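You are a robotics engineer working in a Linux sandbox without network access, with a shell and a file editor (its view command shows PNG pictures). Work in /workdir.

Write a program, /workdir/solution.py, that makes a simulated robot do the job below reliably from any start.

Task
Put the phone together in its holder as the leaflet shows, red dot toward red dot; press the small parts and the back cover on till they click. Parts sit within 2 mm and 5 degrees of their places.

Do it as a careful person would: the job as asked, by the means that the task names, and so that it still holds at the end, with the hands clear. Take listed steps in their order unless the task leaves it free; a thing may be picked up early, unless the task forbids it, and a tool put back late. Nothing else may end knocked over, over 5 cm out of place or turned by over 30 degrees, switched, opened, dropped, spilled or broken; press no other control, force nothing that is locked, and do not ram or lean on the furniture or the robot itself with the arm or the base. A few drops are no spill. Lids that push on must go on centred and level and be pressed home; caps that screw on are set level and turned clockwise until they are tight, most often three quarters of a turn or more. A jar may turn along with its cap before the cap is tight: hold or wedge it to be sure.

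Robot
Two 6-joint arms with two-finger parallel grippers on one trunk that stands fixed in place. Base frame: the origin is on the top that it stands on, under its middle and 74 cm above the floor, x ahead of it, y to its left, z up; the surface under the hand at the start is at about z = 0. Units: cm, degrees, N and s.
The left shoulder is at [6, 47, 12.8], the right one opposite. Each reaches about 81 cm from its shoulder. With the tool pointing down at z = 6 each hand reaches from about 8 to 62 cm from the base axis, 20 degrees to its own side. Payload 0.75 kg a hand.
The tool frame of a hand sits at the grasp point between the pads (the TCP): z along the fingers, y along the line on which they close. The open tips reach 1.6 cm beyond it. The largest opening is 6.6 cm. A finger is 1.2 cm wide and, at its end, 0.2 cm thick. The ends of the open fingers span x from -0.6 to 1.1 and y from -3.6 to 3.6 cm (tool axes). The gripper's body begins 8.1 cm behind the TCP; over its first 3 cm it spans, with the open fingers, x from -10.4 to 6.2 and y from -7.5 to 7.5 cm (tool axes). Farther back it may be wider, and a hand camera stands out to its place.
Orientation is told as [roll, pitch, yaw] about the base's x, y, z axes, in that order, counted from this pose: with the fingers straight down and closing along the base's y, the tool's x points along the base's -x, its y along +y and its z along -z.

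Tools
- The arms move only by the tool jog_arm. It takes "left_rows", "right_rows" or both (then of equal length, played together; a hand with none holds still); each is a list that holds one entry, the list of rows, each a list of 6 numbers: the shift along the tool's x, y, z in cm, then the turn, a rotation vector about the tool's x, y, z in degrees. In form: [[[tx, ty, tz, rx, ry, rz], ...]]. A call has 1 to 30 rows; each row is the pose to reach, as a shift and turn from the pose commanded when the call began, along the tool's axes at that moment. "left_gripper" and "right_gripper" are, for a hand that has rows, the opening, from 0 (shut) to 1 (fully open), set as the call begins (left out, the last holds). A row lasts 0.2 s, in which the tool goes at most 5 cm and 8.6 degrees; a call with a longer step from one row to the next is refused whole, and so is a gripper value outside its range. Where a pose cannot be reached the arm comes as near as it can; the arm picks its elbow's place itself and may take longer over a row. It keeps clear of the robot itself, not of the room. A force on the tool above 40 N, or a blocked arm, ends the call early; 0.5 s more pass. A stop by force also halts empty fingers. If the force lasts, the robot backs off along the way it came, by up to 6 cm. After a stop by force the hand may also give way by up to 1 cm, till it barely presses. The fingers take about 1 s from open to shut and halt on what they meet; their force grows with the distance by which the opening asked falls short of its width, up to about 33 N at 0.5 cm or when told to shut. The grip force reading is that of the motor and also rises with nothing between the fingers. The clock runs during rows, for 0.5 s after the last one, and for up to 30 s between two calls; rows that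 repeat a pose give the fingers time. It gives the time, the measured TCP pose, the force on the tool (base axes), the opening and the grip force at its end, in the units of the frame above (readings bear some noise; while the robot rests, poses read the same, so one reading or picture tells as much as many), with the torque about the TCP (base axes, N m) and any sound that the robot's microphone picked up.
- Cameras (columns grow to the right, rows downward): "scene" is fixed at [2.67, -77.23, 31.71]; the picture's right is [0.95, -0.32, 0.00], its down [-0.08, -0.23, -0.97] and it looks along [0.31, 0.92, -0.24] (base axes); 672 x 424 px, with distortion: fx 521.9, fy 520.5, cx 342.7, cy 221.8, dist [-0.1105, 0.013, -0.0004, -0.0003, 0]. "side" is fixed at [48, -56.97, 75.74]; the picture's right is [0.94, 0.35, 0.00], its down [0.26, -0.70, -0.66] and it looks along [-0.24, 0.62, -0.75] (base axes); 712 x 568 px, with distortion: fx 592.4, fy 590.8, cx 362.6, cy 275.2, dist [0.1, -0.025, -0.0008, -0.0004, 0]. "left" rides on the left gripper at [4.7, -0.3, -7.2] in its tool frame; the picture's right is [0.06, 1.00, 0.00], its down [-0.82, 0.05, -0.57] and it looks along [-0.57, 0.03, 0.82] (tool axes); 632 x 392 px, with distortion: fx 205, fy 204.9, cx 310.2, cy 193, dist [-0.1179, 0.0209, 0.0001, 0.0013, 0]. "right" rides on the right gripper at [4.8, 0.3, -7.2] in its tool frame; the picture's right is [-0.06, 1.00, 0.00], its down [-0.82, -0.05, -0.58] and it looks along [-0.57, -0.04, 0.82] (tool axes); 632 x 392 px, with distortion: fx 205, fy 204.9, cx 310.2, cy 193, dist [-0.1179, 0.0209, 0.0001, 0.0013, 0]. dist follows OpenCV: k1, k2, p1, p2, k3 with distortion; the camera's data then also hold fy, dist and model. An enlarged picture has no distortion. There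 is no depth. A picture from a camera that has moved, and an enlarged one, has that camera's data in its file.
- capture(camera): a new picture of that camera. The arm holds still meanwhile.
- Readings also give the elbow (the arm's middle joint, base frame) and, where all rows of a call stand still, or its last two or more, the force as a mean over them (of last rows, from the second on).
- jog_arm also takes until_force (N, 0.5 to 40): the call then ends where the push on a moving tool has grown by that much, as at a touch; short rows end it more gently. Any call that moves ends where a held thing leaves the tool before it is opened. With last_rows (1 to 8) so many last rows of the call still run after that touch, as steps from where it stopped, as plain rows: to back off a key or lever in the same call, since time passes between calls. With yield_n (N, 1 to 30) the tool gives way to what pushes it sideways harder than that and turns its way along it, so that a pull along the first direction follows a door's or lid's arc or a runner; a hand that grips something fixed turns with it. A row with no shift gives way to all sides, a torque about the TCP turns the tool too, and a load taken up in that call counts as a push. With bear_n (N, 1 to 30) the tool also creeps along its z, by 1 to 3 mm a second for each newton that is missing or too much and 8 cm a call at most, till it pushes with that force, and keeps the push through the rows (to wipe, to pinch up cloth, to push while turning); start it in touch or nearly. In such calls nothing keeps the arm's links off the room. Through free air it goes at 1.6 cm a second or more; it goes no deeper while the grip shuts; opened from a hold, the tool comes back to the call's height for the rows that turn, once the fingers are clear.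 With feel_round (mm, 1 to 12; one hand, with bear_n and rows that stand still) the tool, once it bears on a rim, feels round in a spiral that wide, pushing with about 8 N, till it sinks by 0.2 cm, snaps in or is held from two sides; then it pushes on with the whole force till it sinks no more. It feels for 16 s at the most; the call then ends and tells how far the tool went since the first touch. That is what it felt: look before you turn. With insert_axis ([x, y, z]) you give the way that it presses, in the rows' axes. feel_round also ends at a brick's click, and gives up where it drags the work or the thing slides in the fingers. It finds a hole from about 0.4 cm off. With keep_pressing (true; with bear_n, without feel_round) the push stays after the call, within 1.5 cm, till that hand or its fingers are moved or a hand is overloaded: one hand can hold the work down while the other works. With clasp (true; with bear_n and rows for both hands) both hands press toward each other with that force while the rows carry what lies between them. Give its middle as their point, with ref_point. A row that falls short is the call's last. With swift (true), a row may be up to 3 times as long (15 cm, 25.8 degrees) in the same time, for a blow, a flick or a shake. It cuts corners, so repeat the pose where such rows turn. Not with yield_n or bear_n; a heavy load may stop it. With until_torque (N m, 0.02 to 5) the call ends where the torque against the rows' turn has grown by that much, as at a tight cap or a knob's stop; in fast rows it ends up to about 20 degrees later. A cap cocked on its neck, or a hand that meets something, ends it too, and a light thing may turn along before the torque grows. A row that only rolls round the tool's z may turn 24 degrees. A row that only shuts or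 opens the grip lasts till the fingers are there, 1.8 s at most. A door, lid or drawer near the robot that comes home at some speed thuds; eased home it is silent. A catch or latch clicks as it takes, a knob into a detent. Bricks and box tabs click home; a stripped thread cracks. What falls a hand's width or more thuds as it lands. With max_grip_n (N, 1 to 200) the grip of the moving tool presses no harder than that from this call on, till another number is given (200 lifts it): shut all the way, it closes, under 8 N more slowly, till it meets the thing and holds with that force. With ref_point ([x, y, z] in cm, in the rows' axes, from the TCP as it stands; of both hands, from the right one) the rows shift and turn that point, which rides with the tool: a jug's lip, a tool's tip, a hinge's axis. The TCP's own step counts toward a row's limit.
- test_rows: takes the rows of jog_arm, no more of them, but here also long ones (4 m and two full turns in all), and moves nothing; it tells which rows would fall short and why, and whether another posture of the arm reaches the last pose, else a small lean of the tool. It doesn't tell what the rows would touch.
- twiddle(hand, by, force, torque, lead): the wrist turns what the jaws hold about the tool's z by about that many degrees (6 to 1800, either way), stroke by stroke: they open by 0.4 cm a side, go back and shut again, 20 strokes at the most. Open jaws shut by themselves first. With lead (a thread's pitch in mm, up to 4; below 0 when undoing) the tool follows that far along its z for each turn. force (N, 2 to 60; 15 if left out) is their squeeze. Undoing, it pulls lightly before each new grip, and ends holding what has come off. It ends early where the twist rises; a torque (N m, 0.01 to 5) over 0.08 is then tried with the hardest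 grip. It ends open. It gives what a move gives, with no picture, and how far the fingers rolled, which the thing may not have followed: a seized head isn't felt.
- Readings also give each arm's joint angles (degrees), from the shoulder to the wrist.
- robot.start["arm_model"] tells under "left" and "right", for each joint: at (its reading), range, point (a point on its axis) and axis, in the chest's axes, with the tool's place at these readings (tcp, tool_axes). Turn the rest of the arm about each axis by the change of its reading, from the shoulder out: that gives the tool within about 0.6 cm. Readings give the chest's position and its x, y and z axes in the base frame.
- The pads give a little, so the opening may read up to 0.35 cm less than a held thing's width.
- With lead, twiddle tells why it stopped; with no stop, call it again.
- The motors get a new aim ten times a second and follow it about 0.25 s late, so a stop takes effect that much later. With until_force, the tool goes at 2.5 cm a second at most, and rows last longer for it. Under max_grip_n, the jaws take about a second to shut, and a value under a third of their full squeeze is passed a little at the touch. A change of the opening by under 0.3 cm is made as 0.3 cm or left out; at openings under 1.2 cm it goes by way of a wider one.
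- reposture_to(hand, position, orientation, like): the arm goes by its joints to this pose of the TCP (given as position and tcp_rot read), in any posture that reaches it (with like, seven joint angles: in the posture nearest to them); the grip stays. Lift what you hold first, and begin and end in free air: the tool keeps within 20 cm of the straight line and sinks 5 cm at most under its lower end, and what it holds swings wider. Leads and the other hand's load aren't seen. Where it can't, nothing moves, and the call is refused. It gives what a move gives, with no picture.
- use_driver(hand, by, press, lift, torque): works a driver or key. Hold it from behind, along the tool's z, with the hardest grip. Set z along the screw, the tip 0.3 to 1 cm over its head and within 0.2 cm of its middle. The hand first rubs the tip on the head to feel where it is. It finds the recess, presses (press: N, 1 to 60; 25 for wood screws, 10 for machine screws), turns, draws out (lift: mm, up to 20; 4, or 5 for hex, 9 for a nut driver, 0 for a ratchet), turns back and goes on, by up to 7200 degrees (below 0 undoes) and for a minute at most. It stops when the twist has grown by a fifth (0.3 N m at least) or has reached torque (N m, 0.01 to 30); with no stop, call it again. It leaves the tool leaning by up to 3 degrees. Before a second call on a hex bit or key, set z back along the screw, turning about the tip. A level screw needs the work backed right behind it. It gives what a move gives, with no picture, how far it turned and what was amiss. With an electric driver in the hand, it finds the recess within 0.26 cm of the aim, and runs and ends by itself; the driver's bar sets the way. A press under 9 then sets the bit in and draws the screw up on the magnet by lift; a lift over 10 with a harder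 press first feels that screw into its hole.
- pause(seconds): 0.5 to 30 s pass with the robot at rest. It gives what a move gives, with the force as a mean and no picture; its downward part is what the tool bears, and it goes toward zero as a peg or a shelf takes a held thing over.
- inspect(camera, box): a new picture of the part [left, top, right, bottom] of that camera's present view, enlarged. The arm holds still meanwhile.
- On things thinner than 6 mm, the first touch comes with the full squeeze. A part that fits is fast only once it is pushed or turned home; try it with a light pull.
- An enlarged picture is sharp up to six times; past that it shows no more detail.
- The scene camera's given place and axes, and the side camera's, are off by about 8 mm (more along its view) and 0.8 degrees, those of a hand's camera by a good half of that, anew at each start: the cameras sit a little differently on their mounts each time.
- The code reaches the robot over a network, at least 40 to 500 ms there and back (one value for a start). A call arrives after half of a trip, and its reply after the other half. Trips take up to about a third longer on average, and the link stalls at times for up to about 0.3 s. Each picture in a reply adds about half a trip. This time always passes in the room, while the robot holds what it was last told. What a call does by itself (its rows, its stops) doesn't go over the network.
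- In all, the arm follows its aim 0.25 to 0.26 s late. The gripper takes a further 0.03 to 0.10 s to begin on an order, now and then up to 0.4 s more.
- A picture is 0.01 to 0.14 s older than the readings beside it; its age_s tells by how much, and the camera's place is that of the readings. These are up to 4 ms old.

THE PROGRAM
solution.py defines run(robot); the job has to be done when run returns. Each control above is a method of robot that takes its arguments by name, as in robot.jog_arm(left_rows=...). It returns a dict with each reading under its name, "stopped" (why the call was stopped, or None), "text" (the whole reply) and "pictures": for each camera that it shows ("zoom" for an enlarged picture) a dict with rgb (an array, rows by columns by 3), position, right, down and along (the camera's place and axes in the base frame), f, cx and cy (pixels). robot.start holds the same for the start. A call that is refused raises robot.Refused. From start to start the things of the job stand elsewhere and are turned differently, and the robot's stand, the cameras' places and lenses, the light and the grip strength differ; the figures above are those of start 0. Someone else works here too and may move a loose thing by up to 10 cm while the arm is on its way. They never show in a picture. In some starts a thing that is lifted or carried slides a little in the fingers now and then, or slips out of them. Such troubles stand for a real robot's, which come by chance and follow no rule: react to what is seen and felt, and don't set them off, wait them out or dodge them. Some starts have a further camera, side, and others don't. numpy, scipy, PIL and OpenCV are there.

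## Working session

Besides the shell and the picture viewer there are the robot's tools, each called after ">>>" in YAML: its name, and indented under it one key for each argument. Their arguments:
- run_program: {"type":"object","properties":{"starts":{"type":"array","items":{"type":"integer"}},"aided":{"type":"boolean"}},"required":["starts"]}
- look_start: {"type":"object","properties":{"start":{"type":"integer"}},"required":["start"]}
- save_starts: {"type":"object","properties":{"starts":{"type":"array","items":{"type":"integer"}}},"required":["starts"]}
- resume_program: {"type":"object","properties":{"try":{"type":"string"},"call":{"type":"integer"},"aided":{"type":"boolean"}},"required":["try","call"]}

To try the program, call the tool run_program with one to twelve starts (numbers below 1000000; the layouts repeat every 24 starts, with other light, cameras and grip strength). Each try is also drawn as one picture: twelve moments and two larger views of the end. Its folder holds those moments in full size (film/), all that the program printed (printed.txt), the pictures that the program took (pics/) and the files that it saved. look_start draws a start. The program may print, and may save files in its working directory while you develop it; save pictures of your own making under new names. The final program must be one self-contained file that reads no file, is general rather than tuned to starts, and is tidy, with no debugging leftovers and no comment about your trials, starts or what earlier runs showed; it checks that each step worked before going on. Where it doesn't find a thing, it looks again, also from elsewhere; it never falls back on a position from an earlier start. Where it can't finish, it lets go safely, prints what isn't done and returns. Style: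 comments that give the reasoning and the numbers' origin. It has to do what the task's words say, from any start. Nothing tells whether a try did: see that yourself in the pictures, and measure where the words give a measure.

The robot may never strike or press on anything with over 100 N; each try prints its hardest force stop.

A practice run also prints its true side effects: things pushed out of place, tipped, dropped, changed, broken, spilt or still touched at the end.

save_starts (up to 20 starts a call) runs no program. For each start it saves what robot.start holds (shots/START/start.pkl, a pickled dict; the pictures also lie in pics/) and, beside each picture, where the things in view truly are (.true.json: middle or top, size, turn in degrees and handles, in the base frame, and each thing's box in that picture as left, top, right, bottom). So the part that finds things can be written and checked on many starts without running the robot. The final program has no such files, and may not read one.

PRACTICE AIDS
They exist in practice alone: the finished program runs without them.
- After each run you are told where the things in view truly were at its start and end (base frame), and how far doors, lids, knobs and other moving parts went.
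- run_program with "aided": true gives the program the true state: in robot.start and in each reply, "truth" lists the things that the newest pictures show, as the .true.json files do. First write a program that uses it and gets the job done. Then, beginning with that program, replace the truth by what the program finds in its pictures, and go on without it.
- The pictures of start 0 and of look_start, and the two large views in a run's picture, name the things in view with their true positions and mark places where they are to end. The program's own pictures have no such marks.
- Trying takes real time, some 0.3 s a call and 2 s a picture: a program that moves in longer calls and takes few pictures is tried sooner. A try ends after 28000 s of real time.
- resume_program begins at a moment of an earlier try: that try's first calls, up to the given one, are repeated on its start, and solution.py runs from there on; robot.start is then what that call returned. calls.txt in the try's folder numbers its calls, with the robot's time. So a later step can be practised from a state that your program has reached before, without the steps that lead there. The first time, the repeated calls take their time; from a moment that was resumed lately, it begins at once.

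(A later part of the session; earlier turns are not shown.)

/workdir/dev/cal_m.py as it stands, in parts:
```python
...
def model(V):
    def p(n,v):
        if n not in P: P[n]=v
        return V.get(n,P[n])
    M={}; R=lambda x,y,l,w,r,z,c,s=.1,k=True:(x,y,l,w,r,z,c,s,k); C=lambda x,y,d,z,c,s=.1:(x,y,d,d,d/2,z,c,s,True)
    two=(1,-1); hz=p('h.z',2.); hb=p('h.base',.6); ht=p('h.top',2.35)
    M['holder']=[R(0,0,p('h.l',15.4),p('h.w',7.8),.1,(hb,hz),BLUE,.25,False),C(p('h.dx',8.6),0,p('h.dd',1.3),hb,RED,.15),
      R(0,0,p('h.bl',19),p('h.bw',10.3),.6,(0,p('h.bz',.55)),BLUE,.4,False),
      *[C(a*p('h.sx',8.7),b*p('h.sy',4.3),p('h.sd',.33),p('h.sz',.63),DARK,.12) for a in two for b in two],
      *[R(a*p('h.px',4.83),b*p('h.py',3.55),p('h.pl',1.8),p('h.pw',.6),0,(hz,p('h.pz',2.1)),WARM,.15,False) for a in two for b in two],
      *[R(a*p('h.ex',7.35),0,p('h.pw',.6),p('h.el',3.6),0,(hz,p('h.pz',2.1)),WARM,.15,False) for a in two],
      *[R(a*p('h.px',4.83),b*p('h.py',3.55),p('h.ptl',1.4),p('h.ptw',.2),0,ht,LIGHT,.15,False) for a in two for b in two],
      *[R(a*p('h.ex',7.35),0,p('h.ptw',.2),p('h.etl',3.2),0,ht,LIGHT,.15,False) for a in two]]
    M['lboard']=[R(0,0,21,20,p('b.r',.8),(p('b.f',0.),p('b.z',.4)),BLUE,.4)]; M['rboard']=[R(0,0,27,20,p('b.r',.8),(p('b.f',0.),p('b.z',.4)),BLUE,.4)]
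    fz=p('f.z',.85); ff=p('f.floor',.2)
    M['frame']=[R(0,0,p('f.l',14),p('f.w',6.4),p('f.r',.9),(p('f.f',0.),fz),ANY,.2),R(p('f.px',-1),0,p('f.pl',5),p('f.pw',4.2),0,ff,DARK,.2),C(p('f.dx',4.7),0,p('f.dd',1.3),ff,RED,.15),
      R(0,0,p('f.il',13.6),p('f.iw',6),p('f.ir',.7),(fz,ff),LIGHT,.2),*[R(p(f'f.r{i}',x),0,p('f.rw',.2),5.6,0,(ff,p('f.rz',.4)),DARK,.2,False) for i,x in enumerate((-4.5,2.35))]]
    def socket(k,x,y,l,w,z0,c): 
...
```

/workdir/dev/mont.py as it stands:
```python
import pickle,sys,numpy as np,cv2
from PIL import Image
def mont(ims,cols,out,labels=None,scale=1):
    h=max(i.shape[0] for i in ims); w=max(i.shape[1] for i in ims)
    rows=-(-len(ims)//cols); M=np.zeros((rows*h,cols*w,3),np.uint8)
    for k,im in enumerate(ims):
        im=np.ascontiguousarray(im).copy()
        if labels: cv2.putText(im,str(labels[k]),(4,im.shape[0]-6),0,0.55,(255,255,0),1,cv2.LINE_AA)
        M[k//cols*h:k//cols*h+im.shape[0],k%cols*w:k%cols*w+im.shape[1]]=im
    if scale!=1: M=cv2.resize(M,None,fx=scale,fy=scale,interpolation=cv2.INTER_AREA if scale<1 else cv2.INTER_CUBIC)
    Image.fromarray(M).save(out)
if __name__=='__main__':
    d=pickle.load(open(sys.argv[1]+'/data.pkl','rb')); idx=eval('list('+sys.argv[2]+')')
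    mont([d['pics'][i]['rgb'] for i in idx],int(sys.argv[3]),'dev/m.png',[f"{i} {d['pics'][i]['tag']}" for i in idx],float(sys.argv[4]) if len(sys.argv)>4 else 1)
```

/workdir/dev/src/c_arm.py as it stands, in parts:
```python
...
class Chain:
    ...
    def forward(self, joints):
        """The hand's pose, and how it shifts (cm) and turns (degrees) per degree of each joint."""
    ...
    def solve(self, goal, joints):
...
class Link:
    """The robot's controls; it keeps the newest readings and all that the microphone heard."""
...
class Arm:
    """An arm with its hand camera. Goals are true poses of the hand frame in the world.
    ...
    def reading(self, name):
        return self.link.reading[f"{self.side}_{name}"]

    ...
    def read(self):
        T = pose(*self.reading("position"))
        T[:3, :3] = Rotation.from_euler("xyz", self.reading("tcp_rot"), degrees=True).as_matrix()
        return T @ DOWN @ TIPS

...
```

View /workdir/dev/m.png

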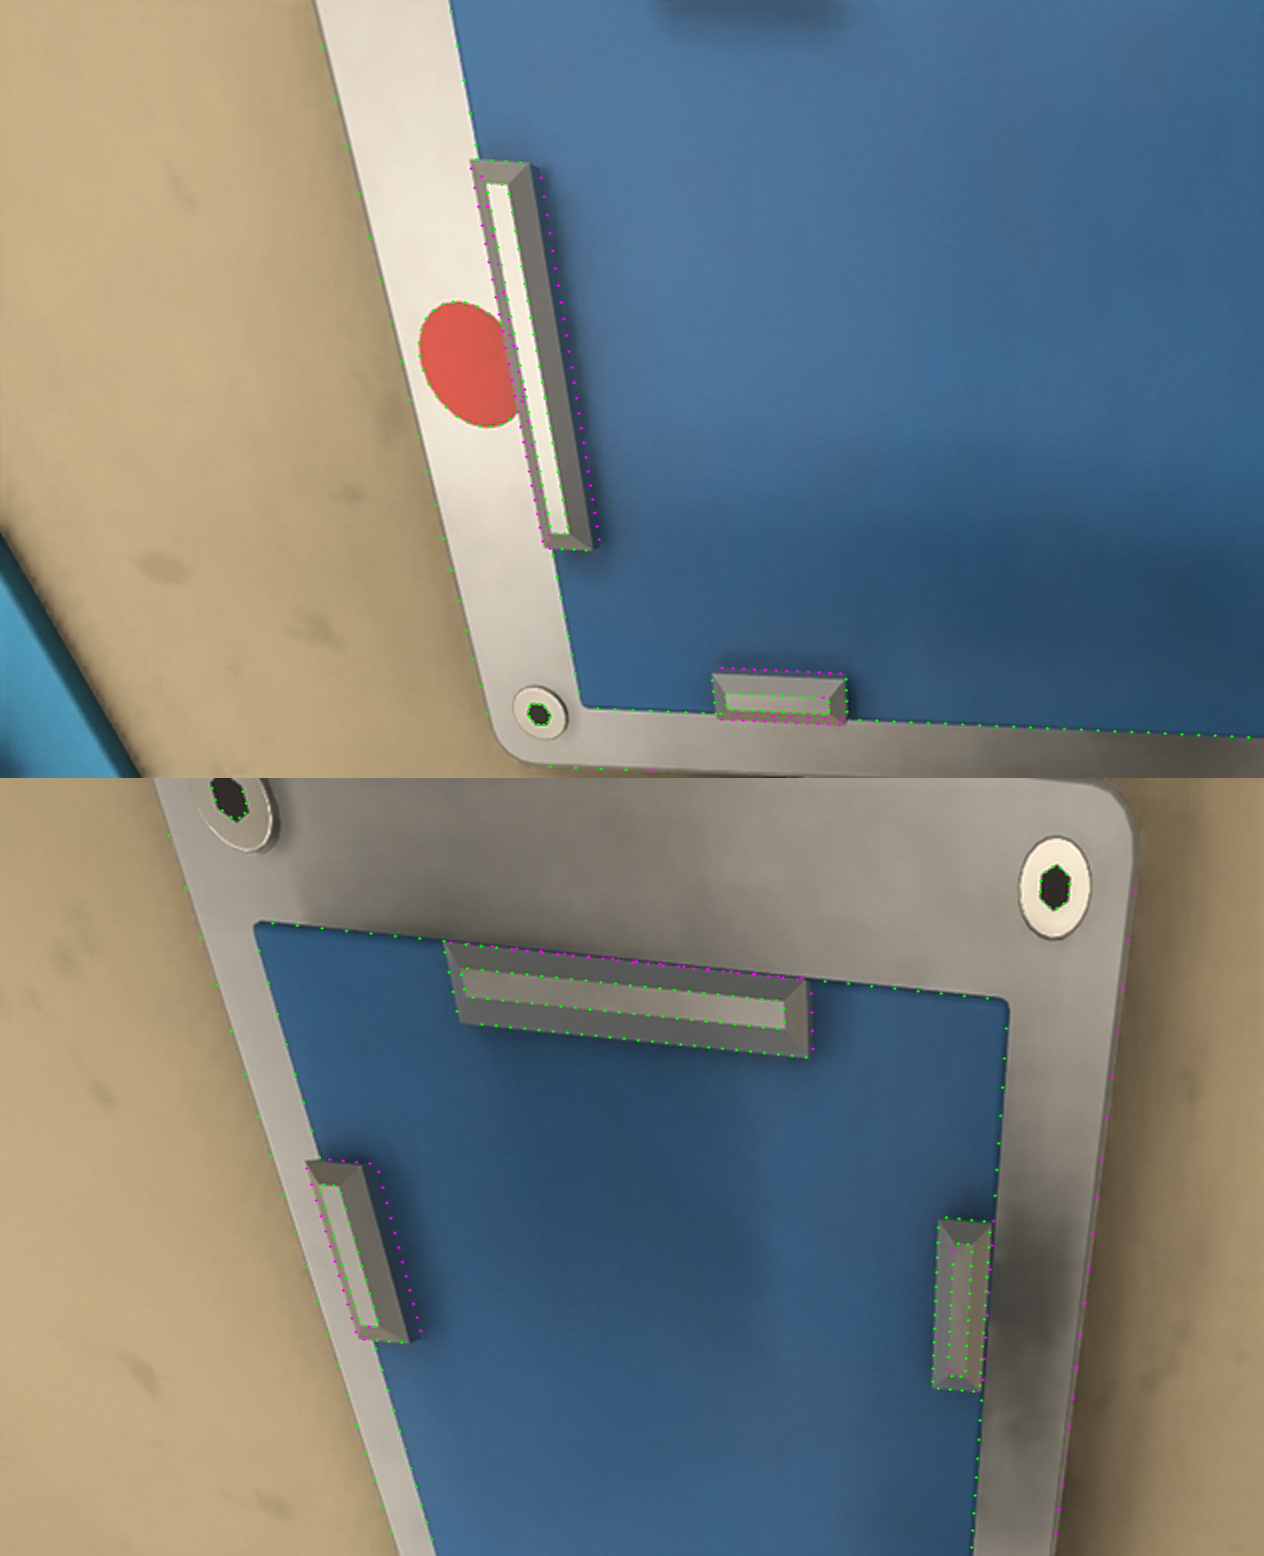

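```bash
cd /workdir/dev; sed -i "s/(hz,p('h.pz',2.1)),WARM/(p('h.sf',2.2),p('h.pz',2.1)),ANY/g" cal_m.py; python3 cal_m.py "[6,5,4,3,3,2,2,2]" | grep -E "^(h:|holder|f:|W:|2 )"; cat > v3.py <<'E'
import pickle,cv2
from mont import mont
D=pickle.load(open('../runs/026_start0/data.pkl','rb'))
R=[d for d in D if d['tag']=='frame']; S=[d for d in D if d['tag']=='strip']; H=[d for d in D if d['tag']=='shield']
z=lambda im,x,y:cv2.resize(im[y:y+97,x:x+158],None,fx=4,fy=4,interpolation=cv2.INTER_CUBIC)
g=lambda im:(255*(im/255.)**.55).astype('u1')
mont([g(z(R[0]['views'][-1]['rgb'],430,5)),g(z(R[0]['views'][-1]['rgb'],150,100)),g(z(S[3]['views'][-1]['rgb'],230,20)),g(z(H[3]['views'][-1]['rgb'],370,250))],2,'m.png')
E
python3 v3.py
```

```text
2 share 0.933124046999731 max step 0.010125769166980787
2 share 0.9324961879989236 max step 0.008879614192459131
2 share 0.9327114539420576 max step 0.006884044951598348
h: z=1.986? base=0.867? top=2.543? l=15.321? w=7.730? dx=8.626? dd=1.277 bl=19.113? bw=10.332? bz=0.790? sx=8.677? sy=4.285 sd=0.319 sz=1.000? px=4.791 py=3.531 pl=1.803 pw=0.618 pz=2.336? ex=7.325? el=3.597 ptl=1.400 ptw=0.215 etl=3.194 
f: z=0.771 floor=0.213 l=14.042 w=6.413 r=0.949 px=-1.104 pl=5.006 pw=4.204 dx=4.606 dd=1.290 il=13.582 iw=5.954 ir=0.735? r0=-4.512 rw=0.200 rz=0.540? r1=2.300 
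W: hx=29.008? hy=8.759? ha=-87.642? frame.x=0.045 frame.y=-5.206 frame.a=-0.013? main.x=-6.585 main.y=4.795 main.a=0.040? lcam.x=1.032 lcam.y=4.788 lcam.a=-0.052? scam.x=6.627 scam.y=4.787 scam.a=0.112? charge.x=-10.837 charge.y=4.604 charge.a=0.007? speaker.x=-5.396 speaker.y=2.198 speaker.a=-0.047? motor.x=-5.399 motor.y=7.006 motor.a=-0.038? shield.x=5.204 shield.y=6.994 shield.a=0.014? strip.x=5.203 strip.y=2.195 strip.a=-0.009? battery.x=8.607 battery.y=-5.615 battery.a=0.016? cover.x=-5.202 cover.y=-5.618 cover.a=-0.009? 
f: f=0.107? 
h: sf=2.338? 
holder [81, 96, 71, 100, 100, 100, 100, 98, 97, 98, 96, 95, 95, 97, 88, 79, 97, 97, 98]
```

View /workdir/dev/m.png

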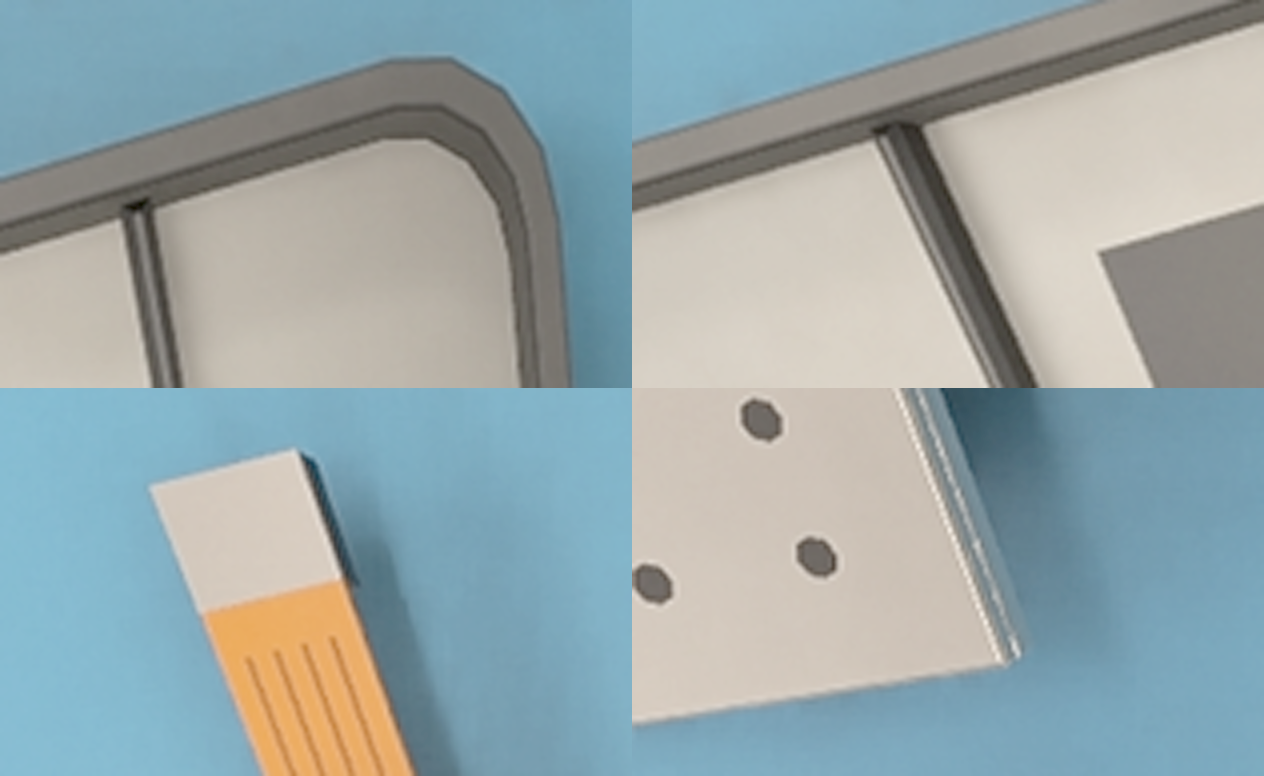

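```bash
cd /workdir/dev; cat > t6.py <<'E'
import pickle,json
for f in('src/a_geom.py','src/b_edges.py','src/c_arm.py'): exec(open(f).read())
np.set_printoptions(precision=3,suppress=True,linewidth=200)
class Fake: pass
R=Fake(); R.start=pickle.load(open('../shots/0/start.pkl','rb')); L=Link(R); A={h:Arm(L,h) for h in('left','right')}
X=[];Y=[];Z=[]
for run in('025','026'):
  for i,d in enumerate(pickle.load(open(f'../runs/{run}_start0/data.pkl','rb'))):
    if run=='025' and i>45: continue
    a=A[d['side']]; L.reading=d['reading']; q=a.joints; qc=a.chain.solve(d['cmd'],q); T,J=a.chain.forward(q)
    F=np.array(a.reading('contact_force')); M=np.array(a.reading('torque')); tcp=np.array(a.reading('position'))
    M=M+np.cross((tcp-T[:3,3])/100,F)
    tau=J[:3].T@F*(180/np.pi)/100+J[3:].T@M
    X.append(qc-q);Y.append(tau);Z.append(J[2])
X,Y,Z=map(np.array,(X,Y,Z))
for j in range(6):
    Aa=np.c_[X[:,j],Z[:,j],np.ones(len(X))]; c=np.linalg.lstsq(Aa,Y[:,j],rcond=None)[0]; print(j,c,'res',np.std(Y[:,j]-Aa@c).round(3),'sd tau',Y[:,j].std().round(2),'sd dq',X[:,j].std().round(2), 'inverse',np.linalg.lstsq(np.c_[Y[:,j],Aa[:,1:]],X[:,j],rcond=None)[0])
P=json.load(open('params.json')); print({k:round(v,3) for k,v in P.items() if k[:2] in('c.','m.','g.','s.')})
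E
python3 t6.py; head -5 ../runs/026_start0/calls.txt; tail -2 ../runs/026_start0/calls.txt
```

```text
0 [-0.122  0.    -0.014] res 0.202 sd tau 0.21 sd dq 0.3 inverse [-0.268  0.    -0.059]
1 [ 0.153 -0.791 -0.362] res 0.328 sd tau 0.35 sd dq 0.62 inverse [ 0.487  1.256 -0.008]
2 [ -1.446 -15.749  -8.052] res 0.776 sd tau 1.16 sd dq 0.59 inverse [-0.374 -7.625 -4.03 ]
3 [ 0.038 -0.625  0.001] res 0.105 sd tau 0.11 sd dq 0.18 inverse [0.106 0.664 0.037]
4 [-0.189 -6.96   0.06 ] res 0.71 sd tau 0.72 sd dq 0.34 inverse [-0.043 -1.474 -0.09 ]
5 [-0.056 32.354 -0.006] res 0.034 sd tau 0.04 sd dq 0.36 inverse [ -4.798 162.233  -0.113]
{'m.z': 0.062, 'm.bz': 0.234, 'm.l': 4.289, 'm.w': 5.852, 'm.f': 0.027, 'm.c1x': -0.945, 'm.c1y': -1.655, 'm.c1l': 1.298, 'm.c1w': 1.299, 'm.c2x': 0.354, 'm.c2y': -1.356, 'm.c2l': 0.901, 'm.c2w': 0.901, 'm.gx': -1.63, 'm.gy': 0.296, 'g.l': 0.607, 'g.w': 1.009, 'm.gz': 0.136, 'm.bx': -0.349, 'm.by': -1.597, 'm.bl': 3.014, 'm.bw': 1.996, 'm.bz2': 0.125, 'm.Lx': -0.987, 'm.Ly': 1.853, 'm.Ll': 1.673, 'm.Lw': 1.674, 's.t': 0.08, 'm.Lh': 0.158, 'm.Lhi': 0.121, 'm.Sx': 0.914, 'm.Sy': 1.847, 'm.Sl': 1.372, 'm.Sw': 1.371, 'm.Sh': 0.117, 'm.Shi': 0.116, 'c.z': 0.065, 'c.l': 2.021, 'c.w': 5.866, 'c.f': 0.059, 'c.gx': 0.562, 'c.gy': 0.295, 'c.gz': 0.128, 'c.ux': -0.643, 'c.uy': -0.003, 'c.ul': 0.696, 'c.uw': 0.886, 'c.uf': 0.26, 'c.uz': 0.276, 'c.Mx': 0.082, 'c.My': 1.603, 'c.Ml': 1.66, 'c.Mw': 1.071, 'c.Mh': 0.115, 'c.Mhi': 0.1, 'c.Sx': 0.091, 'c.Sy': -1.435, 'c.Sl': 1.666, 'c.Sw': 1.574, 'c.Sh': 0.088, 'c.Shi': 0.092}
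1 1.6 s reposture_to
2 3.3 s reposture_to
3 4.6 s jog_arm
4 4.8 s inspect
5 6.3 s jog_arm
232 194.3 s jog_arm
233 198.1 s jog_arm
```

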